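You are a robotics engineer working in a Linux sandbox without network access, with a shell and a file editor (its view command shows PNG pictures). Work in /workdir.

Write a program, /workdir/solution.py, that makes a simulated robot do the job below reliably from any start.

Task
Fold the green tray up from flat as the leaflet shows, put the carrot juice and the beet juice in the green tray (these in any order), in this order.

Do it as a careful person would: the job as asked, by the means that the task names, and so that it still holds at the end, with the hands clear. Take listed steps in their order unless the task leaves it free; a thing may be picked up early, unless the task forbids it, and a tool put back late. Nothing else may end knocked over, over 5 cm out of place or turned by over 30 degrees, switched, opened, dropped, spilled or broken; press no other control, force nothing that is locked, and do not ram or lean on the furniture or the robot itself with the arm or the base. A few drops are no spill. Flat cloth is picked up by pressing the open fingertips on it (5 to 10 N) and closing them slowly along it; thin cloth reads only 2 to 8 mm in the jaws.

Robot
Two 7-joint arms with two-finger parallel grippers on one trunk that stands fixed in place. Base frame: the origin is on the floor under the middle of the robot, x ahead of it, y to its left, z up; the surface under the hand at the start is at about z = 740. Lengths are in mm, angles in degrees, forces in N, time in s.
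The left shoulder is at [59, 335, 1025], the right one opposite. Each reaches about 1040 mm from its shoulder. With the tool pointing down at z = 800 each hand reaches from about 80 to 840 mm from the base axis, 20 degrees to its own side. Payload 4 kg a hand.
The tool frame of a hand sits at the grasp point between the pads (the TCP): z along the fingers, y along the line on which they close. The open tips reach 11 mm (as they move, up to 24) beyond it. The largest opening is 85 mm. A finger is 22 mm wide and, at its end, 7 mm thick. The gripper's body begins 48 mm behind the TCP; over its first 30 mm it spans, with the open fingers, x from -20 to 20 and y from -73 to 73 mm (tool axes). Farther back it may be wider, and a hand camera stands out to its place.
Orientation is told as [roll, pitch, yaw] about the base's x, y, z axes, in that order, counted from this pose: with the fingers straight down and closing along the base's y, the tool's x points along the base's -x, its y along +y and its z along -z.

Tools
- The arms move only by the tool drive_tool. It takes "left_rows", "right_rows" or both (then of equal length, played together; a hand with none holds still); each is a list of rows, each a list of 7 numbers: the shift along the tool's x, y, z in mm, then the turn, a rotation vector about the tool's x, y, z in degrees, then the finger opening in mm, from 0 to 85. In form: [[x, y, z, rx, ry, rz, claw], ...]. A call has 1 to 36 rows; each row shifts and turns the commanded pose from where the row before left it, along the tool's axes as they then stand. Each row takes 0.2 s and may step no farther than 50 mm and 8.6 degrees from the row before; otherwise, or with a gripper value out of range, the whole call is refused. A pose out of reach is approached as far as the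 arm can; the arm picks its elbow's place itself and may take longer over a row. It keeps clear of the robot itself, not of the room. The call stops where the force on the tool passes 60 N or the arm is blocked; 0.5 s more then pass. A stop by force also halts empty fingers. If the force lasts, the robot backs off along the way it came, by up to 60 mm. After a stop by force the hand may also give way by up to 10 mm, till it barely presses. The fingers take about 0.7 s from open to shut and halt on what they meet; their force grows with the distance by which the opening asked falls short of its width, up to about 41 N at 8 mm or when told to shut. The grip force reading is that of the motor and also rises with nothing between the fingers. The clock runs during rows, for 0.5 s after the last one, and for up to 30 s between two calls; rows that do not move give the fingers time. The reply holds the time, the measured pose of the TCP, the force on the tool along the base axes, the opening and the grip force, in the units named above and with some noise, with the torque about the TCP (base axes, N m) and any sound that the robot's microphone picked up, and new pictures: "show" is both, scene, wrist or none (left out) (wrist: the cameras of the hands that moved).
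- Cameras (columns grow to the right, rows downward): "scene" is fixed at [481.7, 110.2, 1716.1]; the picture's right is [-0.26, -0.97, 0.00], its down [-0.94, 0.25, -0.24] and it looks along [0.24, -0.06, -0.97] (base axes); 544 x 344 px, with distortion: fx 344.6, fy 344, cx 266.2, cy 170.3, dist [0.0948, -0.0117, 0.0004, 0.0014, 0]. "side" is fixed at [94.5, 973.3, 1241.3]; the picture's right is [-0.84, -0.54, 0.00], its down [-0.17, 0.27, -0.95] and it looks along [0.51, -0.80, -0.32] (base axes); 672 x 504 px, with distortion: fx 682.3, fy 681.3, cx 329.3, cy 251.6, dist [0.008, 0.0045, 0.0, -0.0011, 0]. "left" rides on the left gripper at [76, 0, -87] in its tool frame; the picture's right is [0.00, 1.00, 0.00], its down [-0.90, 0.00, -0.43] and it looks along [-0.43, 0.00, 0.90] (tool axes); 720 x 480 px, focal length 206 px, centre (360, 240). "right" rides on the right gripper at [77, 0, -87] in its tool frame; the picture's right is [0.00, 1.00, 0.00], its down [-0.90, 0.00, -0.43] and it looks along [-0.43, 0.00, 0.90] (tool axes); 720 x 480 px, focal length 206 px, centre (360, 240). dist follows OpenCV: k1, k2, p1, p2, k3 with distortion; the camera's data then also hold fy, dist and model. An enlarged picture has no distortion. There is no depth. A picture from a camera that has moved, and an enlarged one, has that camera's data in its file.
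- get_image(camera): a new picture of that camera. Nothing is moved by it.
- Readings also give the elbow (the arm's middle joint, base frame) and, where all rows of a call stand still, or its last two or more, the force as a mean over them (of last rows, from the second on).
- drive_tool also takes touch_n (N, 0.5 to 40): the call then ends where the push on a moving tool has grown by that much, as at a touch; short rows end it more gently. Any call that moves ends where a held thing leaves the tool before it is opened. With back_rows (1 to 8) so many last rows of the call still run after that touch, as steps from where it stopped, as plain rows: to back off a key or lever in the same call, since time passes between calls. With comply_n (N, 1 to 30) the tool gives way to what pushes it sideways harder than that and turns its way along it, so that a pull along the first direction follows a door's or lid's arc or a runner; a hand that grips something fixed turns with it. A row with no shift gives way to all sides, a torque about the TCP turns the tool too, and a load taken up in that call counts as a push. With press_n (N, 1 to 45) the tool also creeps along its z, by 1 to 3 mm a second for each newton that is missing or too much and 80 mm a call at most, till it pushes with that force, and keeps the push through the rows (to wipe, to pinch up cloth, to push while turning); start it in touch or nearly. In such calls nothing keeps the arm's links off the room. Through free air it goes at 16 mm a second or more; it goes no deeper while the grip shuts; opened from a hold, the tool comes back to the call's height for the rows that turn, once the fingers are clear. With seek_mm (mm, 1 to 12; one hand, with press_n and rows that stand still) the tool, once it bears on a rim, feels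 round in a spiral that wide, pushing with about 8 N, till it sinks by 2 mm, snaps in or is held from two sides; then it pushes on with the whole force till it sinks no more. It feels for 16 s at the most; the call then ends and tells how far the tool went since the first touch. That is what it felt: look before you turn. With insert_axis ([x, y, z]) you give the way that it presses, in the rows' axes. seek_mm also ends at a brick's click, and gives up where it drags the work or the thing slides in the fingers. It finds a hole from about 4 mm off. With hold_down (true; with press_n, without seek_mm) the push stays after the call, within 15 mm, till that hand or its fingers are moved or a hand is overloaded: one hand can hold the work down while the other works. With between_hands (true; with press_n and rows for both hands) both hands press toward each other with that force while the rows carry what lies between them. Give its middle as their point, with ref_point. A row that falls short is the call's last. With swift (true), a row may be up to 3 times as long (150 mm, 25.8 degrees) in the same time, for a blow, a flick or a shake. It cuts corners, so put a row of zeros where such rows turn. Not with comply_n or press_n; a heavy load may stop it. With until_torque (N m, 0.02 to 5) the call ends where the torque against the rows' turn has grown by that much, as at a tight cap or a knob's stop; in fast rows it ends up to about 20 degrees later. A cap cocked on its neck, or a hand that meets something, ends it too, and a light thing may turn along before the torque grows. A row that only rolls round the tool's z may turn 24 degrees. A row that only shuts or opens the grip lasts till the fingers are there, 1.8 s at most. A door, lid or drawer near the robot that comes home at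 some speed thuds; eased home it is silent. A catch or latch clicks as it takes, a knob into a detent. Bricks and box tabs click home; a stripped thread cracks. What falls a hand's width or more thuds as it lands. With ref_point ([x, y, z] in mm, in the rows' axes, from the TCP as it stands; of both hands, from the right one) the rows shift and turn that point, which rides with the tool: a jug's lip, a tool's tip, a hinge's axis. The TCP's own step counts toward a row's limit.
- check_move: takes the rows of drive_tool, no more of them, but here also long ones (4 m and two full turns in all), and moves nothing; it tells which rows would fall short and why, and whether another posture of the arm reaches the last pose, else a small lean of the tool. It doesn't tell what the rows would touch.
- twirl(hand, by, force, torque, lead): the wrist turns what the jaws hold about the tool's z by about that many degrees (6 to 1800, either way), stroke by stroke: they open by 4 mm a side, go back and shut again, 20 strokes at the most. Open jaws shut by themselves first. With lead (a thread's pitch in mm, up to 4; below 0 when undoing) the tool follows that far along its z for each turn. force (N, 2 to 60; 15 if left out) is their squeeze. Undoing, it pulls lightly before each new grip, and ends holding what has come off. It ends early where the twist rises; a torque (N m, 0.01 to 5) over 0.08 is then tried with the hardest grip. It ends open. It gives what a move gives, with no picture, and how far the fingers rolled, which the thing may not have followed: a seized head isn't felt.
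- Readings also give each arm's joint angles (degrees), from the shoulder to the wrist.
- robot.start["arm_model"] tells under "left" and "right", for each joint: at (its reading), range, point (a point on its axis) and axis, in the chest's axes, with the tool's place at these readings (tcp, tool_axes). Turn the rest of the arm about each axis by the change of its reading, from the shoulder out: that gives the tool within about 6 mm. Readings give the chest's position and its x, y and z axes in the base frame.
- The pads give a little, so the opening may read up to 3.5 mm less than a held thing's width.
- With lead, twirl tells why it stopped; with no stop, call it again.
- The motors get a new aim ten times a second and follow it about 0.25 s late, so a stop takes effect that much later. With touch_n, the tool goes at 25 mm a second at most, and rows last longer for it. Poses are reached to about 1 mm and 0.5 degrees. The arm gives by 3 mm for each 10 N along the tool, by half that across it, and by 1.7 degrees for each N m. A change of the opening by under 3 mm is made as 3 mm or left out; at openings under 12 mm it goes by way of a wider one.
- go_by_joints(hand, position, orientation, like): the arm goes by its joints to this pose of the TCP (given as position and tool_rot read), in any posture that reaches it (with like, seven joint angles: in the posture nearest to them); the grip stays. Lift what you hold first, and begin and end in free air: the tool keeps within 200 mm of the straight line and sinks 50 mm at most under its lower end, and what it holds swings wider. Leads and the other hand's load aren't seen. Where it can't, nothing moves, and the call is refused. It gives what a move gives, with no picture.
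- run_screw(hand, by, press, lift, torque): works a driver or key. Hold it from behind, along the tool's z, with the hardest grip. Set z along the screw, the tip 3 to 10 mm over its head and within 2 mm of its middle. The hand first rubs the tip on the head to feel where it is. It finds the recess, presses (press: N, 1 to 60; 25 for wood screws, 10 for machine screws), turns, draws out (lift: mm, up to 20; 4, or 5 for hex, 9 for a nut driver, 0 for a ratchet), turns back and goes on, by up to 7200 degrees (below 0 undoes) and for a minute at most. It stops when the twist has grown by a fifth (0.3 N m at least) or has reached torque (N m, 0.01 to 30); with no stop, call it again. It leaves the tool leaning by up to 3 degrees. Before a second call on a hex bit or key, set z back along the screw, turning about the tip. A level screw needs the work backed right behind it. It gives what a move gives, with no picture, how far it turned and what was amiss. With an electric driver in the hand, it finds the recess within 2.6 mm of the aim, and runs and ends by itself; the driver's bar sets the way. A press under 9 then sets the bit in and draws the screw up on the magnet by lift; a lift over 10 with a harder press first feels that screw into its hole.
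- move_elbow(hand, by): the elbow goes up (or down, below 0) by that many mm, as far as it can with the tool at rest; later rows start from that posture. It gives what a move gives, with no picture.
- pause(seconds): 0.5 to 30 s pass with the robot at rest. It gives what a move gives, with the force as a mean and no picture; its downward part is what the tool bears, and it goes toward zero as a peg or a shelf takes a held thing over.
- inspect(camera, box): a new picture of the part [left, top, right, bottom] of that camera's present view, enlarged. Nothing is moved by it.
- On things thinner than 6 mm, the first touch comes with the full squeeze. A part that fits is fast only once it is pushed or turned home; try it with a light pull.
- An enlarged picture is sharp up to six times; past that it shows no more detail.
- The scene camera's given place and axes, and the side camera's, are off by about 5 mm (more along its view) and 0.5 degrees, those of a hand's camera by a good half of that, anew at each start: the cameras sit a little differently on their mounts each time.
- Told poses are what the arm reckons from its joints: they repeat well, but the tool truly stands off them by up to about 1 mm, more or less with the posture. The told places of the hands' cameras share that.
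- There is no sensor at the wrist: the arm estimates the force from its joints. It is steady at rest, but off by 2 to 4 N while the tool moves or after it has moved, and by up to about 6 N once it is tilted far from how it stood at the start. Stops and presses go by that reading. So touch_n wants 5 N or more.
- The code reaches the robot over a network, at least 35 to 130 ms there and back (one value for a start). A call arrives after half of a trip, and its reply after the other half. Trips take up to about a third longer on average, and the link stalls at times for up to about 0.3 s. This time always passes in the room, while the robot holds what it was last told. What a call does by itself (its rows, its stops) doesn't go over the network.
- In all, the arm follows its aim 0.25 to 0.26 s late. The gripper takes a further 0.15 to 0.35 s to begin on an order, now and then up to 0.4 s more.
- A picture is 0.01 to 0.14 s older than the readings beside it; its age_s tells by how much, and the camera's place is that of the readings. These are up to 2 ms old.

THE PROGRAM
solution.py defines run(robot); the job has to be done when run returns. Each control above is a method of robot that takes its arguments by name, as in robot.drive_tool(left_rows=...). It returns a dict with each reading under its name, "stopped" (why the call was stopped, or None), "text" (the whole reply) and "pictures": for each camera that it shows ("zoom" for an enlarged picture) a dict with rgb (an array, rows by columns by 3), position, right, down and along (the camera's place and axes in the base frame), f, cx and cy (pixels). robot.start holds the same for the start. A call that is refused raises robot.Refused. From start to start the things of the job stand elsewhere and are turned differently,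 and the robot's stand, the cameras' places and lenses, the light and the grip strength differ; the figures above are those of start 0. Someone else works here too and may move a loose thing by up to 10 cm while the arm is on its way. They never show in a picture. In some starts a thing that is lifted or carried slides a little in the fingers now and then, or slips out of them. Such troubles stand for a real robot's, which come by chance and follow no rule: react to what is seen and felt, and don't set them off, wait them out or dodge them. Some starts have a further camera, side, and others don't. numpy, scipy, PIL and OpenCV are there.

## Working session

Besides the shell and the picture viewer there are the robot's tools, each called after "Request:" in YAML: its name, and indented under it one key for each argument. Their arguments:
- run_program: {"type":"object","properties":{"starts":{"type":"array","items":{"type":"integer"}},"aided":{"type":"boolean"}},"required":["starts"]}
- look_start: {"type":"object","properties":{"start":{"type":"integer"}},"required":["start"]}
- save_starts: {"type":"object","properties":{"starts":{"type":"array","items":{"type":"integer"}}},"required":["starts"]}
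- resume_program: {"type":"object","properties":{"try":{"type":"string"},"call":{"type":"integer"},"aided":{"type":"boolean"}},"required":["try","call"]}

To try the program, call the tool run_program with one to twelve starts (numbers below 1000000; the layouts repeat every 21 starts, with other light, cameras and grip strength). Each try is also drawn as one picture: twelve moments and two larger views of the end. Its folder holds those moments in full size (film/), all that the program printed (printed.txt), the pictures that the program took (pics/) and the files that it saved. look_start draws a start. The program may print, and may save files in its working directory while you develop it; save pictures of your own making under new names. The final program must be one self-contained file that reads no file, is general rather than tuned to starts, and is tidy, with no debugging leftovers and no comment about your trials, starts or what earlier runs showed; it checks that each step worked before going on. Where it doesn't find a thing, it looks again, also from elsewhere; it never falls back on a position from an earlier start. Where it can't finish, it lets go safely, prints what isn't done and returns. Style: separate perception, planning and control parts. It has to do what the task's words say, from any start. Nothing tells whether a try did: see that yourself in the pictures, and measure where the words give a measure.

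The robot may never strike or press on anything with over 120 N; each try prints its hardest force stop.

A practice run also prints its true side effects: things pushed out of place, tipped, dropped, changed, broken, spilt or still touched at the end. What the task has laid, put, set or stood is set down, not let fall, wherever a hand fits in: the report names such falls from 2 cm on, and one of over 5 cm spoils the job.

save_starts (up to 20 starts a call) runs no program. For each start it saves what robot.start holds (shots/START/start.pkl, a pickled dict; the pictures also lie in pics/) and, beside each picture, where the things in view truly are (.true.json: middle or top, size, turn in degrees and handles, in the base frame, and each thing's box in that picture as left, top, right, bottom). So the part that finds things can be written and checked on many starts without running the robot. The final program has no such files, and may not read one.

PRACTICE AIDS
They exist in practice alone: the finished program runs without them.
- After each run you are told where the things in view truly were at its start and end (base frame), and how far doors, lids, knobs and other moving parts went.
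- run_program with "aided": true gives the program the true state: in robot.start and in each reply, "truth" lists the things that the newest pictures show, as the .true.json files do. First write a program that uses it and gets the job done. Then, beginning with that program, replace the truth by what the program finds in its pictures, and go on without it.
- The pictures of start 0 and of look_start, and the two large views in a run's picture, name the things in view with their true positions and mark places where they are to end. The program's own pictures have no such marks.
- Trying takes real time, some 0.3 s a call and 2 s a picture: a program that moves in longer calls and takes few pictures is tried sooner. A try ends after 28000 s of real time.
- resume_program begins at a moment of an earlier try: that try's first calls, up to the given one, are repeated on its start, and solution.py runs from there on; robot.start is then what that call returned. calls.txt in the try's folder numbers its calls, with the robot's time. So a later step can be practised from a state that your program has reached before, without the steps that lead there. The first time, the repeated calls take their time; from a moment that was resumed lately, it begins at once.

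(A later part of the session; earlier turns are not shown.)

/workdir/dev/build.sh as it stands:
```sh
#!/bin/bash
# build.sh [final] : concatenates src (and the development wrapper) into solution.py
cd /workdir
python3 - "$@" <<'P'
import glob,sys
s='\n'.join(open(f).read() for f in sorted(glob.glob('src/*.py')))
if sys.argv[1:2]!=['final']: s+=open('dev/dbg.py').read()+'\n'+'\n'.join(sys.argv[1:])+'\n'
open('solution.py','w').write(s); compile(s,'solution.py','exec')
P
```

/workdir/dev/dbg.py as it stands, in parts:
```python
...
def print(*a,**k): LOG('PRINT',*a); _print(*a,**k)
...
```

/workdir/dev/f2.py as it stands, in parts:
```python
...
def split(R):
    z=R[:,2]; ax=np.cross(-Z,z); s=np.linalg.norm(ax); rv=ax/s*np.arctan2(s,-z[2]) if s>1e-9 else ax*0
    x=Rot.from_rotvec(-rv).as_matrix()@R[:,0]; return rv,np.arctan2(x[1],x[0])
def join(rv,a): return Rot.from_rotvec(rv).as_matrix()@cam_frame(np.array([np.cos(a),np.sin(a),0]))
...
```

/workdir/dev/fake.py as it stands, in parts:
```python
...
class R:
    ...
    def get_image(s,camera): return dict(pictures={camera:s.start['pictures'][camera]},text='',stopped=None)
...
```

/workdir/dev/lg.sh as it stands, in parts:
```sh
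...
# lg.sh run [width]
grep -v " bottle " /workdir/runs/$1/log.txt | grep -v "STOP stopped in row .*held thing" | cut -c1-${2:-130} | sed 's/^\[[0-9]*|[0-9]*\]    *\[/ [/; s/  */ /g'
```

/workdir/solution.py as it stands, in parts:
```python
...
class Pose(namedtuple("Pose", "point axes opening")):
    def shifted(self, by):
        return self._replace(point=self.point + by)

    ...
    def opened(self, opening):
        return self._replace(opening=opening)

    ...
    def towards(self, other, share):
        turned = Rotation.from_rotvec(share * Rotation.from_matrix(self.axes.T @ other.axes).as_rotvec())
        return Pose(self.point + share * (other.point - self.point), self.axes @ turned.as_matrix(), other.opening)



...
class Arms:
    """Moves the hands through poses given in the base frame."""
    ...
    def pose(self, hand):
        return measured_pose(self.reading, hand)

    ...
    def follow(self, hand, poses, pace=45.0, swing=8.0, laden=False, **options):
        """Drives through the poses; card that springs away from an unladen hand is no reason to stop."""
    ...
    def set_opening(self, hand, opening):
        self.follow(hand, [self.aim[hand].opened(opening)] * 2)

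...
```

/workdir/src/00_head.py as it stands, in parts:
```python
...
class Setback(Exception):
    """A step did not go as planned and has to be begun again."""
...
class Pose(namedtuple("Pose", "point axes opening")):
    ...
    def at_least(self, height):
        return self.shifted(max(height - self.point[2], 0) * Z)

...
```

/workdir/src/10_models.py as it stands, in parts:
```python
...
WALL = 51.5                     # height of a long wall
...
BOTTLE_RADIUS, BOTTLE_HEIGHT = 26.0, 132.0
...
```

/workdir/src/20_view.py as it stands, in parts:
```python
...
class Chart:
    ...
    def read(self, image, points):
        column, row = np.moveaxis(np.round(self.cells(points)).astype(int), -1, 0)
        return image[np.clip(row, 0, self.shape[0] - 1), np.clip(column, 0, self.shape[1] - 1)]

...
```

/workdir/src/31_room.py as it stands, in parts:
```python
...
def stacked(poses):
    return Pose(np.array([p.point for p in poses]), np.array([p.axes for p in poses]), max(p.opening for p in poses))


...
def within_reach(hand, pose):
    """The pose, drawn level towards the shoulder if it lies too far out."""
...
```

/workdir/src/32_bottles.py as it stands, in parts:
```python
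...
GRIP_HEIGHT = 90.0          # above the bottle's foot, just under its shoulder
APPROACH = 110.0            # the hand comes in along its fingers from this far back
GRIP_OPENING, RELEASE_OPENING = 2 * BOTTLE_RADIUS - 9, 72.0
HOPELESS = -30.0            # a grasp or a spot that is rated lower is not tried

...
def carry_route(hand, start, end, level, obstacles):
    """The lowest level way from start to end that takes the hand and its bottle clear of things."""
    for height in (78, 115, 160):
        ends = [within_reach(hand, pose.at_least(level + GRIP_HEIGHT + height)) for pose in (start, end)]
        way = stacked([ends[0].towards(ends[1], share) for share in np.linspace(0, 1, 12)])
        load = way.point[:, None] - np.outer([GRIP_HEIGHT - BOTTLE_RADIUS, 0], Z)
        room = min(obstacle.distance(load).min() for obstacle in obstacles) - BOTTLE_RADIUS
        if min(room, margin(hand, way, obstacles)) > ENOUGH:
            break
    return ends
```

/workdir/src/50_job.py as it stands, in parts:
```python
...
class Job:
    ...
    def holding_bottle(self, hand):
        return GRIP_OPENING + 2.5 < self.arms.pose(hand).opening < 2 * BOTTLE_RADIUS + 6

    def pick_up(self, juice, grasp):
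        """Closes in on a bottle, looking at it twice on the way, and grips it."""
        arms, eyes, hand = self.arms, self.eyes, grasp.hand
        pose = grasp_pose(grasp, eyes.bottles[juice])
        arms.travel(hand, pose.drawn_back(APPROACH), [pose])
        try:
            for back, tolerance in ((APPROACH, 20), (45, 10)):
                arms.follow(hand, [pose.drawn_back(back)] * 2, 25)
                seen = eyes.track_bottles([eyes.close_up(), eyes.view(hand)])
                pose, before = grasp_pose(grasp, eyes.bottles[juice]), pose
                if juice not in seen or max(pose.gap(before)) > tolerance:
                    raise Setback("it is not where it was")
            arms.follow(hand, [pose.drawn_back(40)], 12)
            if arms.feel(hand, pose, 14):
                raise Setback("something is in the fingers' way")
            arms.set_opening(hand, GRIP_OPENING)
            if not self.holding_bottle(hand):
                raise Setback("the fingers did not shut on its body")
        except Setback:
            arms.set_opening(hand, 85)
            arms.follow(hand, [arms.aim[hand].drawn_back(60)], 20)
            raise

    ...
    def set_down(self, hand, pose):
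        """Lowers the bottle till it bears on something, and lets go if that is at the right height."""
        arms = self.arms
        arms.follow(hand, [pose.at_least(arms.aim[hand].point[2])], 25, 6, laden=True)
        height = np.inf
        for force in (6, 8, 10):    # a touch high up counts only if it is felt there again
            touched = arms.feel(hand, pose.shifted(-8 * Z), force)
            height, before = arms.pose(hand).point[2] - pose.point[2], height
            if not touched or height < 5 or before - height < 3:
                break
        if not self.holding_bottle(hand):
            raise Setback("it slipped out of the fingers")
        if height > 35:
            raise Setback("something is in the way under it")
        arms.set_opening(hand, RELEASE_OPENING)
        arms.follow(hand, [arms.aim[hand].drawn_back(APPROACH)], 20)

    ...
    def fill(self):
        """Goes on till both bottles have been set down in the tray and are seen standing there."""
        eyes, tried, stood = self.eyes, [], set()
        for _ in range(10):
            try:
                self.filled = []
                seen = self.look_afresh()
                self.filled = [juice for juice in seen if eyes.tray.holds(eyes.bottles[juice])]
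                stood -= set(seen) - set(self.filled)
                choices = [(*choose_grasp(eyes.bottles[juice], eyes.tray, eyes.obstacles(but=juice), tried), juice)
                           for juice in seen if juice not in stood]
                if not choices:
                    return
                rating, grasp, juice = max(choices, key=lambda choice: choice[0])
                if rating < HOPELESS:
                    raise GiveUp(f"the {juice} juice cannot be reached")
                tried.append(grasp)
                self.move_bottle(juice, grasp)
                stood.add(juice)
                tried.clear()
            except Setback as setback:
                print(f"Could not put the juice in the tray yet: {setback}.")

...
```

```bash
cd /workdir && cat src/00_head.py; cat src/22_table.py; sed -n 1,90p src/30_steps.py
```

```text
"""Folds the green tray up from its flat blank and stands both juice bottles in it.

One hand presses the tray's floor on the table while the other folds: long walls, ears, then
each end rolled over the ears until its tabs catch.  Every step is checked in the pictures
against a model of the folded card and is repeated where it did not take.

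Lengths are in mm, angles in degrees, forces in N.  The tray's own frame has u along its
length towards the robot's right, v across it away from the robot, and z up from the table.
"""
import re
from collections import namedtuple
from functools import partial
from itertools import product

import cv2
import numpy as np
from scipy.spatial.transform import Rotation

HANDS = ("left", "right")
U, V, Z = np.eye(3)


class GiveUp(Exception):
    """The job cannot be finished."""


class Setback(Exception):
    """A step did not go as planned and has to be begun again."""


# ======================================================================== geometry

def sin(degrees):
    return np.sin(np.radians(degrees))


def cos(degrees):
    return np.cos(np.radians(degrees))


def dot(a, b):
    return (a * b).sum(-1)


def unit(v):
    return v / np.maximum(np.linalg.norm(v, axis=-1, keepdims=True), 1e-9)


def heading(degrees):
    return np.array([cos(degrees), sin(degrees), 0.0])


def azimuth(v):
    return np.degrees(np.arctan2(v[..., 1], v[..., 0]))


def angle_between(a, b):
    return np.degrees(np.arccos(np.clip(dot(a, b), -1, 1)))


def angle_about(a, b, axis):
    return np.degrees(np.arctan2(dot(np.cross(a, b), axis), dot(a, b)))


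def turn(axis, degrees):
    """Rotation matrix, or a stack of them for an array of angles."""
    return Rotation.from_rotvec(np.multiply.outer(np.radians(degrees), unit(axis))).as_matrix()


def grid(*axes):
    return np.stack(np.meshgrid(*axes, indexing="ij"), -1).reshape(-1, len(axes)).astype(float)


def along_outline(polygon, spacing):
    """Evenly spread points on a closed polygon and the direction of the side each lies on."""
    points, directions = [], []
    for a, b in zip(polygon, np.roll(polygon, -1, 0)):
        count = int(round(np.linalg.norm(b - a) / spacing))
        points += [a + (b - a) * (i + 0.5) / count for i in range(count)]
        directions += [unit(b - a)] * count
    return np.reshape(points, (-1, 3)), np.reshape(directions, (-1, 3))


def tool_axes(camera_side, lean_towards=U, lean=0.0):
    """Tool axes with the fingers down, the camera on the given side and the wrist leant over."""
    upright = np.column_stack([camera_side, np.cross(-Z, camera_side), -Z])
    return turn(np.cross(Z, lean_towards), lean) @ upright


FINGERS_DOWN = tool_axes(-U)


def axes_from_reading(roll_pitch_yaw):
    return Rotation.from_euler("xyz", roll_pitch_yaw, degrees=True).as_matrix() @ FINGERS_DOWN


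def reading_from_axes(axes):
    return Rotation.from_matrix(axes @ FINGERS_DOWN.T).as_euler("xyz", degrees=True)


class Pose(namedtuple("Pose", "point axes opening")):
    def shifted(self, by):
        return self._replace(point=self.point + by)

    def drawn_back(self, by):
        return self.shifted(-by * self.axes[:, 2])

    def opened(self, opening):
        return self._replace(opening=opening)

    def at_least(self, height):
        return self.shifted(max(height - self.point[2], 0) * Z)

    def gap(self, other):
        """Distance and angle to another pose."""
        turned = Rotation.from_matrix(self.axes.T @ other.axes).magnitude()
        return np.linalg.norm(other.point - self.point), np.degrees(turned)

    def towards(self, other, share):
        turned = Rotation.from_rotvec(share * Rotation.from_matrix(self.axes.T @ other.axes).as_rotvec())
        return Pose(self.point + share * (other.point - self.point), self.axes @ turned.as_matrix(), other.opening)


# ======================================================================== perception: the table

class Table:
    """The table's top and what stands on it, from a view of the scene camera and some of the hands."""

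    def __init__(self, view, hand_views, tray):
        self.level = tray.level
        self.chart = chart = Chart(tray.level, 3.0)
        self.view = view
        card = cv2.dilate(chart.lay(view, tray_silhouette(view, tray)).astype(np.uint8), disc(3))
        seen = chart.lay(view, view.covered, 1.0) == 0
        wood = self.wood_like(seen & (cv2.dilate(card, disc(10)) > card))
        wood = cv2.morphologyEx(wood.astype(np.uint8), cv2.MORPH_OPEN, disc(3))
        _, labels = cv2.connectedComponents(wood | card)
        wood[labels != chart.read(labels, tray.origin)] = 0
        self.edges = self.near_edges([view, *hand_views], cv2.dilate(wood, disc(4)) > card, tray)
        far = np.linalg.norm(chart.points - tray.origin, axis=-1) > 260
        self.things = (self.inside(chart.points) > 12) & (wood == 0) & (card == 0) & (seen | far)
        self.leave_out([])

    def wood_like(self, beside):
        """Cells of the colour that prevails beside the tray."""
        view = self.view
        warmth, tint, red = (cv2.GaussianBlur(self.chart.lay(view, image), (0, 0), 1.0) for image in
                             (view.red - view.blue, view.red + view.blue - 2 * view.green, view.logs[..., 0]))
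        usual = np.percentile(warmth[beside], 60)
        bright = red > np.median(red[beside]) - 0.1
        slack = np.select([red > np.log(245), bright], [0.22, 0.16], 0.075)     # glare makes wood look paler
        return (warmth > usual - slack) & (warmth < usual + 0.25) & (np.abs(tint - np.median(tint[beside])) < 0.12)

    def colour_steps(self, view, region):
        """The cells of a region at which a view's colour changes abruptly, and the direction of that change."""
        colour = np.dstack([cv2.medianBlur(self.chart.lay(view, image), 5)
                            for image in (view.red, view.green, 2 * (view.red - view.blue))])
        slopes = np.stack(np.gradient(cv2.GaussianBlur(colour, (0, 0), 1.0), axis=(0, 1)), -1)
        sizes = np.linalg.norm(slopes, axis=-1)
        size = sizes.max(-1)
        seen = cv2.dilate(self.chart.lay(view, view.covered, 1.0), disc(4)) == 0
        steep = region & seen & (size > 0.025) & (size > 0.7 * cv2.dilate(size, disc(2)))
        return self.chart.points[steep], azimuth(slopes[steep][np.arange(steep.sum()), sizes[steep].argmax(-1)])

    def near_edges(self, views, region, tray):
        """Outward normal and offset of the two edges that meet in the corner nearest the robot.

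        They are the straight colour steps that all views agree on; what lies on the floor shifts from view to view.
        """
        points, directions = map(np.concatenate, zip(*[self.colour_steps(view, region) for view in views]))

        def edge(direction):
            offsets = points[np.abs(sin(directions - direction)) < 0.2] @ heading(direction)
            bins = (tray.outlines()[0] @ heading(direction)).max() + np.arange(0, 600)
            support = (1 - np.abs(offsets - bins[:, None]) / 5).clip(0).sum(1)
            return support.max(), heading(direction), bins[support.argmax()]

        front = max(np.arange(150, 240, 0.5), key=lambda a: edge(a)[0] + edge(a - 90)[0])
        return [edge(front)[1:], edge(front - 90)[1:]]

    def leave_out(self, bottles):
        """Works out the distance to the things without these bottles, which are tracked by themselves."""
        mask = np.zeros(self.view.shape, np.uint8)
        for bottle in bottles:
            part, drawing = draw_bottle(self.view, bottle)
            mask[part] |= drawing
        self.things &= cv2.dilate(self.chart.lay(self.view, mask > 0), disc(5)) == 0
        things = cv2.morphologyEx(self.things.astype(np.uint8), cv2.MORPH_OPEN, disc(2))
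        outside, inside = (cv2.distanceTransform(m, cv2.DIST_L2, 5) for m in (1 - things, things))
        self.distances = (outside - inside) * self.chart.cell

    def inside(self, points):
        """How far points lie within the table's near edges."""
        return np.minimum(*[offset - points @ normal for normal, offset in self.edges])

    def distance(self, points):
        """Distance to the things, taken to be 80 mm high at their rims and to rise steeply to 280 mm."""
        aside, height = self.chart.read(self.distances, points), points[..., 2] - self.level
        return np.maximum(np.maximum(aside, height - 280), (height - 80 + 2 * aside) / np.sqrt(5))

# ======================================================================== planning: the folding steps
# All poses here are in the tray's frame; side +1 is its right end or its far wall.

# pace: mm a row; limit: the upward force that ends the step; until: the opening for which it is repeated
Stroke = namedtuple("Stroke", "poses pace limit until", defaults=[np.inf, np.inf])
Grip = namedtuple("Grip", "hand pose depth")        # a hand that presses the floor down
Stance = namedtuple("Stance", "hand axes holder")


def hand_at(side):
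    return HANDS[side > 0]


def end_holder(side):
    """The other hand presses the floor with parted fingers, leaning away from the end at this side."""
    return Grip(hand_at(-side), tips_at(-35 * side * U, tool_axes(side * U, -side * U, 25), 30), 7)


class Flap:
    """Poses of the fingers that push a flap which is hinged on the floor."""

    def __init__(self, crease, outward, length, axes):
        self.crease, self.outward, self.length, self.axes = crease, outward, length, axes

    def at(self, out, height):
        """The pads' leading edge this far outside the crease and this high."""
        return tips_at(self.crease + (out + PAD_HALF_WIDTH) * self.outward + height * Z, self.axes, 20)

    def arc(self, width, height, angles):
        return [self.at(width * cos(a), height * sin(a)) for a in angles]

    def prise(self, push, attempt):
        """Presses against the flap's edge and lifts it by friction, twice, to get under it."""
        outside = self.length + 6 + 1.5 * min(attempt, 2)
        strokes = [Stroke([self.at(outside, 70), self.at(outside, 8)], 30, 15)]
        for depth in (push - 1, push):
            strokes += [Stroke([self.at(outside, 6)] + [self.at(outside, -1.5)] * 2
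                               + [self.at(self.length - depth, -1.5)], 3),
                        Stroke([self.at(self.length - depth, 4.5)], 2)]
        return strokes


def choices(key, *angles):
    return [{key: angle} for angle in range(*angles)]


class Step:
    """A fold: the shape that it should leave (result), others that it may leave (outcomes), and its strokes."""

    needs = ()          # steps that have to hold good whenever this one is tried
    tries = 6
    sound = ""          # what has to be heard if it works

    def passable(self, tray):
        """Whether the job can go on once all tries are spent."""
        return self.done(tray)


class RaiseWall(Step):
    """Folds a long wall well past upright, so that it springs back to upright."""

    def __init__(self, side):
        self.side, self.key = side, ("wall", side)
        self.name = f"raise the {'far' if side > 0 else 'near'} wall"
        ears = [("ear", end, side) for end in (-1, 1)]      # pressing the wall flat bends them outwards
        self.result = {self.key: 87.0} | dict.fromkeys(ears, -37.0)
        self.outcomes = [choices(self.key, 0, 130, 6)] + [choices(ear, -60, 1, 10) for ear in ears]

    def done(self, tray):
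        return tray[self.key] > 81

    def stances(self):
        across = 34 if self.side < 0 else -26       # clear of this wall's ears, and of the near wall once it stands
        for end in (1, -1):
            hold = tips_at(np.array([-28 * end, across, 0]), tool_axes(-V, -end * U, 35), 0)
            for camera in (-V, V):
                yield Stance(hand_at(end), tool_axes(camera), Grip(hand_at(-end), hold, 13))

    def strokes(self, stance, tray, attempt):
        along = 24 * U if stance.hand == "right" else -24 * U
        flap, push = Flap(along + self.side * HALF_WIDTH * V, self.side * V, WALL, stance.axes), 4 + min(attempt, 2)
        upright = [flap.at((WALL - push) * cos(a), 51 * sin(a) - (a - 35) / 4) for a in range(35, 91, 5)]
        over = [flap.at(41 * cos(a), 41 * sin(a) + 1 - cos(a)) for a in range(100, 171, 10)]
        return flap.prise(push, attempt) + [
            Stroke(flap.arc(WALL - push, 51, np.arange(8, 30, 3.3)), 3.2),
            Stroke(upright + over, 8),
            Stroke([flap.at(-42, -2)], 4),
            Stroke(over[:2:-1], 12),
            Stroke(over[2::-1] + [flap.at(8, 40)], 3),
```

```bash
cd /workdir && cat > dev/probe.py <<'E'
def run(robot):
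    s=robot.start
    print('\n'.join(l[:200] for l in s['text'].split('\n') if not l.startswith(('left','chest','truth')))[:1500])
    r=robot.get_image(camera='scene')
    for t in r.get('truth') or []:
        if t['name'] in('green tray','beet juice','carrot juice'): print(t['name'],t['centre'],t['yaw'],t.get('tilt'))
    robot.get_image(camera='right')
E
cp dev/probe.py solution.py
```

```text
(no output)
```

Request:
resume_program:
  try: "070_start70018"
  call: 380
  aided: true

```text
start 70018: the program ran to its end; ended at 711 s after 2 calls; force stops 0; side effects: gift beet is still touched; picture: runs/071_start70018/film.png
truly, at the start (base frame, mm): green tray middle [451.0, -17.0, 741.0], turned -35.0 degrees; carrot juice middle [553.0, 92.0, 806.0], turned -153.0 degrees; green tray inside top [454.0, -14.0, 742.0], turned -35.0 degrees; beet juice middle [662.0, -4.0, 806.0], turned -166.0 degrees; green tray right front ear middle [497.0, -148.0, 741.0], turned to -0.0 degrees (shut 90.0, open 0.0); green tray right wall top middle [570.0, -101.0, 741.0], turned to -0.0 degrees (shut 90.0, open 0.0); green tray right inner wall middle [593.0, -117.0, 741.0], turned to -0.0 degrees (shut 90.0, open 0.0); green tray right outer wall middle [547.0, -85.0, 741.0], turned to 0.0 degrees (shut 90.0, open 0.0); green tray front wall middle [404.0, -84.0, 741.0], turned to -0.0 degrees (shut 90.0, open 0.0); green tray left back ear middle [406.0, 113.0, 741.0], turned to 0.0 degrees (shut 90.0, open 0.0); green tray right back ear middle [590.0, -17.0, 741.0], turned to 0.0 degrees (shut 90.0, open 0.0); green tray back wall middle [499.0, 50.0, 741.0], turned to -0.0 degrees (shut 90.0, open 0.0); juicing bowl middle [721.0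, -311.0, 776.0], turned 45.0 degrees; card tray leaflet middle [786.0, 167.0, 873.0], turned -51.0 degrees; green tray left outer wall middle [356.0, 50.0, 741.0], turned to 0.0 degrees (shut 90.0, open 0.0); green tray left wall top middle [333.0, 66.0, 741.0], turned to -0.0 degrees (shut 90.0, open 0.0)
truly, at the end (base frame, mm): green tray middle [413.0, -120.0, 741.0], turned -55.0 degrees; carrot juice middle [385.0, -80.0, 808.0], turned -153.0 degrees; green tray inside top [416.0, -117.0, 742.0], turned -55.0 degrees; beet juice middle [661.0, -4.0, 884.0], turned -165.0 degrees; card tray leaflet middle [786.0, 167.0, 873.0], turned -51.0 degrees; green tray back wall middle [458.0, -88.0, 767.0], turned to 90.6 degrees (shut 90.0, open 0.0); green tray right back ear middle [489.0, -174.0, 765.0], turned to 89.5 degrees (shut 90.0, open 0.0); green tray right wall top middle [463.0, -192.0, 793.0], turned to 88.5 degrees (shut 90.0, open 0.0); green tray right inner wall middle [462.0, -190.0, 768.0], turned to 90.7 degrees (shut 90.0, open 0.0); green tray right outer wall middle [465.0, -194.0, 767.0], turned to 89.5 degrees (shut 90.0, open 0.0); green tray left back ear middle [388.0, -29.0, 765.0], turned to 89.5 degrees (shut 90.0, open 0.0); green tray left wall top middle [362.0, -47.0, 793.0], turned to 88.5 degrees (shut 90.0, open 0.0); green tray left inner wall middle [364.0, -49.0, 768.0], turned to 90.7 degrees (shut 90.0, open 0.0); green tray left outer wall middle [361.0, -45.0, 767.0], turned to 89.5 degrees (shut 90.0, open 0.0); green tray right front ear middle [437.0, -211.0, 766.0], turned to 89.5 degrees (shut 90.0, open 0.0); juicing bowl middle [721.0, -311.0, 776.0], turned 45.0 degrees
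truly, parts that move: green tray right front ear turns from 90 (shut) to 0 (open) degrees: -0 at the start, -75.9 to 168.1 on the way, 89.5 at the end; green tray right wall top turns from 90 (shut) to 0 (open) degrees: -0 at the start, -0 to 104.5 on the way, 88.5 at the end; green tray right inner wall turns from 90 (shut) to 0 (open) degrees: -0 at the start, -0 to 105.1 on the way, 90.7 at the end; green tray right outer wall turns from 90 (shut) to 0 (open) degrees: 0 at the start, 0 to 90.5 on the way, 89.5 at the end; green tray front wall turns from 90 (shut) to 0 (open) degrees: -0 at the start, -0 to 164.8 on the way, 89.4 at the end; green tray left back ear turns from 90 (shut) to 0 (open) degrees: 0 at the start, -76.4 to 159.5 on the way, 89.5 at the end; green tray right back ear turns from 90 (shut) to 0 (open) degrees: 0 at the start, -76.4 to 167.3 on the way, 89.5 at the end; green tray back wall turns from 90 (shut) to 0 (open) degrees: -0 at the start, -0 to 165 on the way, 90.6 at the end
clock: 711.1
right_position: [660.5, -4.7, 908.6]
right_tool_rot: [-0.2, 45.0, -74.9]
right_force: [1.4, -2.4, -4.7]
right_ft_torque: [0.67, 0.05, -0.05]
right_opening: 50.1
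right_grasp_force: 22.7
right_joint angles: [0.3, 64.7, -29.5, 45.8, -19.3, 74.8, 96.5]
right_elbow: [439.0, -334.2, 1207.9]
right joints allow a turn about the tool's z of: [280.0, -90.0]
green tray [413.0, -120.0, 741.0] -55.0 0
carrot juice [385.0, -80.0, 808.0] -153.0 0
beet juice [661.0, -4.0, 884.0] -165.0 0
```

Request:
resume_program:
  try: "070_start70018"
  call: 381
  aided: true

```text
start 70018: the program ran to its end; ended at 714 s after 2 calls; force stops 0; side effects: gift beet is still touched; picture: runs/072_start70018/film.png
truly, at the start (base frame, mm): green tray middle [451.0, -17.0, 741.0], turned -35.0 degrees; carrot juice middle [553.0, 92.0, 806.0], turned -153.0 degrees; green tray inside top [454.0, -14.0, 742.0], turned -35.0 degrees; beet juice middle [662.0, -4.0, 806.0], turned -166.0 degrees; green tray right front ear middle [497.0, -148.0, 741.0], turned to -0.0 degrees (shut 90.0, open 0.0); green tray right wall top middle [570.0, -101.0, 741.0], turned to -0.0 degrees (shut 90.0, open 0.0); green tray right inner wall middle [593.0, -117.0, 741.0], turned to -0.0 degrees (shut 90.0, open 0.0); green tray right outer wall middle [547.0, -85.0, 741.0], turned to 0.0 degrees (shut 90.0, open 0.0); green tray front wall middle [404.0, -84.0, 741.0], turned to -0.0 degrees (shut 90.0, open 0.0); green tray left back ear middle [406.0, 113.0, 741.0], turned to 0.0 degrees (shut 90.0, open 0.0); green tray right back ear middle [590.0, -17.0, 741.0], turned to 0.0 degrees (shut 90.0, open 0.0); green tray back wall middle [499.0, 50.0, 741.0], turned to -0.0 degrees (shut 90.0, open 0.0); juicing bowl middle [721.0, -311.0, 776.0], turned 45.0 degrees; card tray leaflet middle [786.0, 167.0, 873.0], turned -51.0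 degrees; green tray left outer wall middle [356.0, 50.0, 741.0], turned to 0.0 degrees (shut 90.0, open 0.0); green tray left wall top middle [333.0, 66.0, 741.0], turned to -0.0 degrees (shut 90.0, open 0.0)
truly, at the end (base frame, mm): green tray middle [380.0, -120.0, 741.0], turned -72.0 degrees; carrot juice middle [369.0, -75.0, 808.0], turned -167.0 degrees; green tray inside top [384.0, -118.0, 742.0], turned -72.0 degrees; beet juice middle [440.0, -158.0, 858.0], turned -173.0 degrees; green tray right wall top middle [407.0, -204.0, 793.0], turned to 88.5 degrees (shut 90.0, open 0.0); green tray right inner wall middle [407.0, -201.0, 768.0], turned to 90.7 degrees (shut 90.0, open 0.0); green tray back wall middle [433.0, -103.0, 767.0], turned to 91.5 degrees (shut 90.0, open 0.0); green tray right outer wall middle [408.0, -206.0, 767.0], turned to 89.5 degrees (shut 90.0, open 0.0); green tray front wall middle [327.0, -137.0, 767.0], turned to 89.4 degrees (shut 90.0, open 0.0); green tray left wall top middle [353.0, -35.0, 793.0], turned to 88.5 degrees (shut 90.0, open 0.0); green tray left back ear middle [382.0, -26.0, 765.0], turned to 89.5 degrees (shut 90.0, open 0.0); green tray left inner wall middle [354.0, -38.0, 768.0], turned to 90.7 degrees (shut 90.0, open 0.0); green tray left outer wall middle [352.0, -33.0, 767.0], turned to 89.5 degrees (shut 90.0, open 0.0); green tray left front ear middle [323.0, -45.0, 766.0], turned to 89.5 degrees (shut 90.0, open 0.0); juicing bowl middle [721.0, -311.0, 776.0], turned 45.0 degrees
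truly, parts that move: green tray right front ear turns from 90 (shut) to 0 (open) degrees: -0 at the start, -0 to -0 on the way, -0 at the end; green tray right wall top turns from 90 (shut) to 0 (open) degrees: -0 at the start, -0 to 88.5 on the way, 88.5 at the end; green tray right inner wall turns from 90 (shut) to 0 (open) degrees: -0 at the start, -0 to 90.7 on the way, 90.7 at the end; green tray right outer wall turns from 90 (shut) to 0 (open) degrees: 0 at the start, 0 to 89.5 on the way, 89.5 at the end; green tray front wall turns from 90 (shut) to 0 (open) degrees: -0 at the start, -0 to 89.4 on the way, 89.4 at the end; green tray left back ear turns from 90 (shut) to 0 (open) degrees: 0 at the start, 0 to 89.5 on the way, 89.5 at the end; green tray right back ear turns from 90 (shut) to 0 (open) degrees: 0 at the start, 0 to 0 on the way, 0 at the end; green tray back wall turns from 90 (shut) to 0 (open) degrees: -0 at the start, -0 to 91.5 on the way, 91.5 at the end
clock: 713.9
right_position: [437.3, -156.9, 911.8]
right_tool_rot: [1.1, 45.1, -78.8]
right_force: [2.3, 0.9, 7.4]
right_ft_torque: [0.49, 0.03, 0.31]
right_opening: 44.0
right_grasp_force: 5.3
right_joint angles: [-32.3, 39.2, -38.8, 109.3, -28.4, 49.5, 120.2]
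right_elbow: [278.0, -476.2, 1353.9]
right joints allow a turn about the tool's z of: [330.0, -150.0]
green tray [380.0, -120.0, 741.0] -72.0 0
carrot juice [369.0, -75.0, 808.0] -167.0 0
beet juice [440.0, -158.0, 858.0] -173.0 4
```

```bash
cd /workdir && cat > dev/probe2.py <<'E'

np.set_printoptions(precision=1, suppress=True, linewidth=200)
def run(robot):
    a=Arms(robot); h='right'
    def show(tag):
        r=robot.get_image(camera='scene'); p=a.pose(h); o=''
        for t in r.get('truth') or []:
            if t['name']=='beet juice': o+=f" grip at {66+p.point[2]-t['centre'][2]:.1f} tilt {t['tilt']} c {t['centre']}"
            if t['name']=='green tray': o+=f" tray {t['centre'][:2]} {t['yaw']}"
        print(tag,a.reading['clock'],p.point,'op',p.opening,'g',a.reading[h+'_grasp_force'],'F',a.reading[h+'_force'],o)
    a.aim[h]=a.aim[h].opened(85)
    a.set_opening(h,OPEN); show('shut')
    s=a.aim[h]; up=s.shifted(78*Z)
    end=up._replace(point=np.array([437.3,-156.9,up.point[2]]))
    try:
        a.follow(h,[s.shifted(20*Z),up],15,laden=True); show('up')
        for i in range(1,NS+1):
            a.follow(h,[up.towards(end,i/NS)],25,6,laden=True); show('go')
    except Setback as e: print(e); show('stop')
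    a.reading=robot.pause(seconds=1); show('rest')
E
cat dev/final_063.py dev/probe2.py > solution.py; echo "OPEN=20; NS=1" >> solution.py
```

```text
(no output)
```

Request:
resume_program:
  try: "070_start70018"
  call: 378
  aided: true

```text
start 70018: the program ran to its end; ended at 716 s after 8 calls; force stops 0; side effects: gift beet is still touched; picture: runs/073_start70018/film.png
truly, at the start (base frame, mm): green tray middle [451.0, -17.0, 741.0], turned -35.0 degrees; carrot juice middle [553.0, 92.0, 806.0], turned -153.0 degrees; green tray inside top [454.0, -14.0, 742.0], turned -35.0 degrees; beet juice middle [662.0, -4.0, 806.0], turned -166.0 degrees; green tray right front ear middle [497.0, -148.0, 741.0], turned to -0.0 degrees (shut 90.0, open 0.0); green tray right wall top middle [570.0, -101.0, 741.0], turned to -0.0 degrees (shut 90.0, open 0.0); green tray right inner wall middle [593.0, -117.0, 741.0], turned to -0.0 degrees (shut 90.0, open 0.0); green tray right outer wall middle [547.0, -85.0, 741.0], turned to 0.0 degrees (shut 90.0, open 0.0); green tray front wall middle [404.0, -84.0, 741.0], turned to -0.0 degrees (shut 90.0, open 0.0); green tray left back ear middle [406.0, 113.0, 741.0], turned to 0.0 degrees (shut 90.0, open 0.0); green tray right back ear middle [590.0, -17.0, 741.0], turned to 0.0 degrees (shut 90.0, open 0.0); green tray back wall middle [499.0, 50.0, 741.0], turned to -0.0 degrees (shut 90.0, open 0.0); juicing bowl middle [721.0, -311.0, 776.0], turned 45.0 degrees; card tray leaflet middle [786.0, 167.0, 873.0], turned -51.0 degrees; green tray left outer wall middle [356.0, 50.0, 741.0], turned to 0.0 degrees (shut 90.0, open 0.0); green tray left wall top middle [333.0,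 66.0, 741.0], turned to -0.0 degrees (shut 90.0, open 0.0)
truly, at the end (base frame, mm): green tray middle [413.0, -120.0, 741.0], turned -55.0 degrees; carrot juice middle [385.0, -80.0, 808.0], turned -153.0 degrees; green tray inside top [416.0, -117.0, 742.0], turned -55.0 degrees; beet juice middle [438.0, -157.0, 873.0], turned -164.0 degrees; green tray right wall top middle [463.0, -192.0, 793.0], turned to 88.5 degrees (shut 90.0, open 0.0); green tray right inner wall middle [462.0, -190.0, 768.0], turned to 90.7 degrees (shut 90.0, open 0.0); green tray right outer wall middle [465.0, -194.0, 767.0], turned to 89.5 degrees (shut 90.0, open 0.0); green tray right front ear middle [437.0, -211.0, 766.0], turned to 89.5 degrees (shut 90.0, open 0.0); green tray right back ear middle [489.0, -174.0, 765.0], turned to 89.5 degrees (shut 90.0, open 0.0); green tray back wall middle [458.0, -88.0, 767.0], turned to 90.6 degrees (shut 90.0, open 0.0); green tray front wall middle [367.0, -152.0, 767.0], turned to 89.4 degrees (shut 90.0, open 0.0); green tray left wall top middle [362.0, -47.0, 793.0], turned to 88.5 degrees (shut 90.0, open 0.0); green tray left inner wall middle [364.0, -49.0, 768.0], turned to 90.7 degrees (shut 90.0, open 0.0); green tray left outer wall middle [361.0, -45.0, 767.0], turned to 89.5 degrees (shut 90.0, open 0.0); green tray left front ear middle [336.0, -65.0, 766.0], turned to 89.5 degrees (shut 90.0, open 0.0); green tray left back ear middle [388.0, -29.0, 765.0], turned to 89.5 degrees (shut 90.0, open 0.0)
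truly, parts that move: green tray right front ear turns from 90 (shut) to 0 (open) degrees: -0 at the start, -75.9 to 168.1 on the way, 89.5 at the end; green tray right wall top turns from 90 (shut) to 0 (open) degrees: -0 at the start, -0 to 104.5 on the way, 88.5 at the end; green tray right inner wall turns from 90 (shut) to 0 (open) degrees: -0 at the start, -0 to 105.1 on the way, 90.7 at the end; green tray right outer wall turns from 90 (shut) to 0 (open) degrees: 0 at the start, 0 to 90.5 on the way, 89.5 at the end; green tray front wall turns from 90 (shut) to 0 (open) degrees: -0 at the start, -0 to 164.8 on the way, 89.4 at the end; green tray left back ear turns from 90 (shut) to 0 (open) degrees: 0 at the start, -76.4 to 159.5 on the way, 89.5 at the end; green tray right back ear turns from 90 (shut) to 0 (open) degrees: 0 at the start, -76.4 to 167.3 on the way, 89.5 at the end; green tray back wall turns from 90 (shut) to 0 (open) degrees: -0 at the start, -0 to 165 on the way, 90.6 at the end
shut 709.2 [661.1  -5.3 830.1] op 49.6 g 33.6 F [2.8, -2.2, 2.0]  tray [413.0, -120.0] -55.0 grip at 90.1 tilt 0 c [661.0, -4.0, 806.0]
up 711.2 [660.5  -4.2 908.5] op 49.6 g 33.2 F [1.5, -2.4, -4.4]  tray [413.0, -120.0] -55.0 grip at 90.5 tilt 0 c [661.0, -3.0, 884.0]
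go 714.3 [ 437.8 -156.8  906.8] op 49.6 g 34.0 F [3.3, -1.2, -2.3]  tray [413.0, -120.0] -55.0 grip at 99.8 tilt 0 c [438.0, -157.0, 873.0]
rest 716.1 [ 438.1 -156.6  906.7] op 49.6 g 34.2 F [3.4, -1.3, -2.3]  tray [413.0, -120.0] -55.0 grip at 99.7 tilt 0 c [438.0, -157.0, 873.0]
```

```bash
cd /workdir && grep -h " grip " runs/*/log.txt | awk '{print $3,$4}' | sort -k2 -n | awk '{a[NR]=$0} END{for(i=1;i<=NR;i+=int(NR/20)+1) printf "%s; ", a[i]; print a[NR], NR}'; echo; grep -H " held " runs/*/log.txt | sed 's/runs\///; s/\/log.txt//' | awk '{print}' | python3 -c "
import sys,re
n=0
for l in sys.stdin:
    m=re.search(r'held \[([^\]]*)\]',l); v=[float(x) for x in m[1].split()]; n+=1
    if abs(v[2])>3: print(l.strip())
print(n)"; echo; grep -H -E "juice in the tray yet" runs/*/printed.txt | sed 's/runs\///; s/\/printed.txt//; s/Could not put the juice in the tray yet//' | cut -c1-110 | tail -40
```

```text
50.0 11.8; 50.0 14.2; 49.7 19.4; 50.0 20.7; 49.2 22.4; 49.6 23.2; 49.2 24.5; 49.2 25.6; 49.7 25.8; 49.5 26.2; 49.5 26.7; 48.8 27.4; 49.2 28.0; 49.5 28.8; 49.5 29.6; 49.3 32.0; 49.0 36.3; 49.0 41.2 85


037_start43:: stopped in row 6 (left hand): the held thing left the tool; the commanded pose is now the measur
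037_start59:: stopped in row 5 (left hand): the held thing left the tool; the commanded pose is now the measur
046_start45:: something is in the way under it.
046_start45:: something is in the way under it.
046_start45:: something is in the way under it.
046_start45:: something is in the way under it.
046_start45:: it is not where it was.
046_start45:: it is not where it was.
046_start45:: it is not where it was.
046_start45:: it is not where it was.
046_start45:: it is not where it was.
047_start101:: stopped in row 6 (left hand): the held thing left the tool; the commanded pose is now the measu
047_start101:: stopped in row 6 (left hand): the held thing left the tool; the commanded pose is now the measu
047_start103:: stopped in row 5 (right hand): the held thing left the tool; the commanded pose is now the meas
047_start106:: stopped in row 9 (right hand): the held thing left the tool; the commanded pose is now the meas
059_start45:: it is not where it was.
059_start45:: it is not where it was.
059_start45:: it is not where it was.
059_start45:: it is not where it was.
059_start45:: it is not where it was.
059_start45:: it is not where it was.
059_start45:: it is not where it was.
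059_start45:: it is not where it was.
059_start45:: it is not where it was.
059_start45:: it is not where it was.
061_start45:: the fingers did not shut on its body.
061_start45:: the fingers did not shut on its body.
062_start45:: harness drop.
062_start45:: harness drop.
063_start120:: stopped in row 6 (left hand): the held thing left the tool; the commanded pose is now the measu
070_start70011:: stopped in row 5 (left hand): the held thing left the tool; the commanded pose is now the mea
070_start70018:: it slipped out of the fingers.Traceback (most recent call last):
  File "<string>", line 5, in <module>
    m=re.search(r'held \[([^\]]*)\]',l); v=[float(x) for x in m[1].split()]; n+=1
                                                              ~^^^
TypeError: 'NoneType' object is not subscriptable
```

```bash
cd /workdir && cp -r src dev/old/src_063 && python3 - <<'E'
import re
def sub(f,a,b):
    s=open(f).read(); assert s.count(a)==1,(f,a,s.count(a)); open(f,'w').write(s.replace(a,b))
B='src/32_bottles.py'; J='src/50_job.py'
sub(B,'''GRIP_OPENING, RELEASE_OPENING = 2 * BOTTLE_RADIUS - 9, 72.0
''','''GRIP_OPENING = 20.0         # well under the neck's width, so that the fingers follow a bottle that slides
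RELEASE_OPENING = 72.0
''')
sub(B,'''    """The lowest level way from start to end that takes the hand and its bottle clear of things."""
    for height in (78, 115, 160):
        ends = [within_reach(hand, pose.at_least(level + GRIP_HEIGHT + height)) for pose in (start, end)]
        way = stacked([ends[0].towards(ends[1], share) for share in np.linspace(0, 1, 12)])
''','''    """The lowest level way from start to end that clears things, and the tray even if the bottle slides to its cap."""
    for height in (WALL + 45, 125, 160):
        ends = [within_reach(hand, pose.at_least(level + GRIP_HEIGHT + height)) for pose in (start, end)]
        way = stacked([ends[0].towards(ends[1], share) for share in np.linspace(0, 1, 12)]).opened(2 * BOTTLE_RADIUS)
''')
sub(J,'''        return GRIP_OPENING + 2.5 < self.arms.pose(hand).opening < 2 * BOTTLE_RADIUS + 6
''','''        return self.arms.pose(hand).opening > GRIP_OPENING + 6

    def holding_body(self, hand):
        return abs(self.arms.pose(hand).opening - 2 * BOTTLE_RADIUS) < 5
''')
sub(J,'''            if not self.holding_bottle(hand):
                raise Setback("the fingers did not shut on its body")''','''            if not self.holding_body(hand):
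                raise Setback("the fingers did not shut on its body")''')
sub(J,'''        if height > 35:
''','''        if height > (35 if self.holding_body(hand) else 62):    # a bottle that has slid hangs lower
''')
E
grep -H " grip " runs/*/log.txt | sed 's/runs\///; s/\/log.txt//' | sort -k4 -n | awk '{print $1,$3,$4}' | (head -5; echo ...; tail -5); grep -H " grip " runs/*/log.txt | sed 's/runs\///; s/\/log.txt//' | sort -k4 -n | tail -4; cat dev/lg.sh; dev/build.sh "SAVE=True"
```

```text
048_start105:[317|552] 50.0 11.8
048_start105:[341|595] 50.4 11.9
042_start69:[363|655] 50.0 13.0
037_start49:[325|568] 49.7 13.2
037_start49:[349|598] 50.1 13.3
...
037_start43:[354|666]  grip 48.8 38.0
042_start70:[351|650]  grip 49.3 39.0
035_start30:[325|614]  grip 49.0 40.0
035_start30:[303|565]  grip 49.0 41.2
#!/bin/bash
# lg.sh run [width]
grep -v " bottle " /workdir/runs/$1/log.txt | grep -v "STOP stopped in row .*held thing" | cut -c1-${2:-130} | sed 's/^\[[0-9]*|[0-9]*\]    *\[/ [/; s/  */ /g'
```

```bash
cd /workdir && python3 - <<'E'
def sub(f,a,b):
    s=open(f).read(); assert s.count(a)==1,(f,a,s.count(a)); open(f,'w').write(s.replace(a,b))
sub('src/50_job.py','''        return self.arms.pose(hand).opening > GRIP_OPENING + 6
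''','''        return GRIP_OPENING + 6 < self.arms.pose(hand).opening < 2 * BOTTLE_RADIUS + 6
''')
E
dev/build.sh "SAVE=True"
```

```text
(no output)
```

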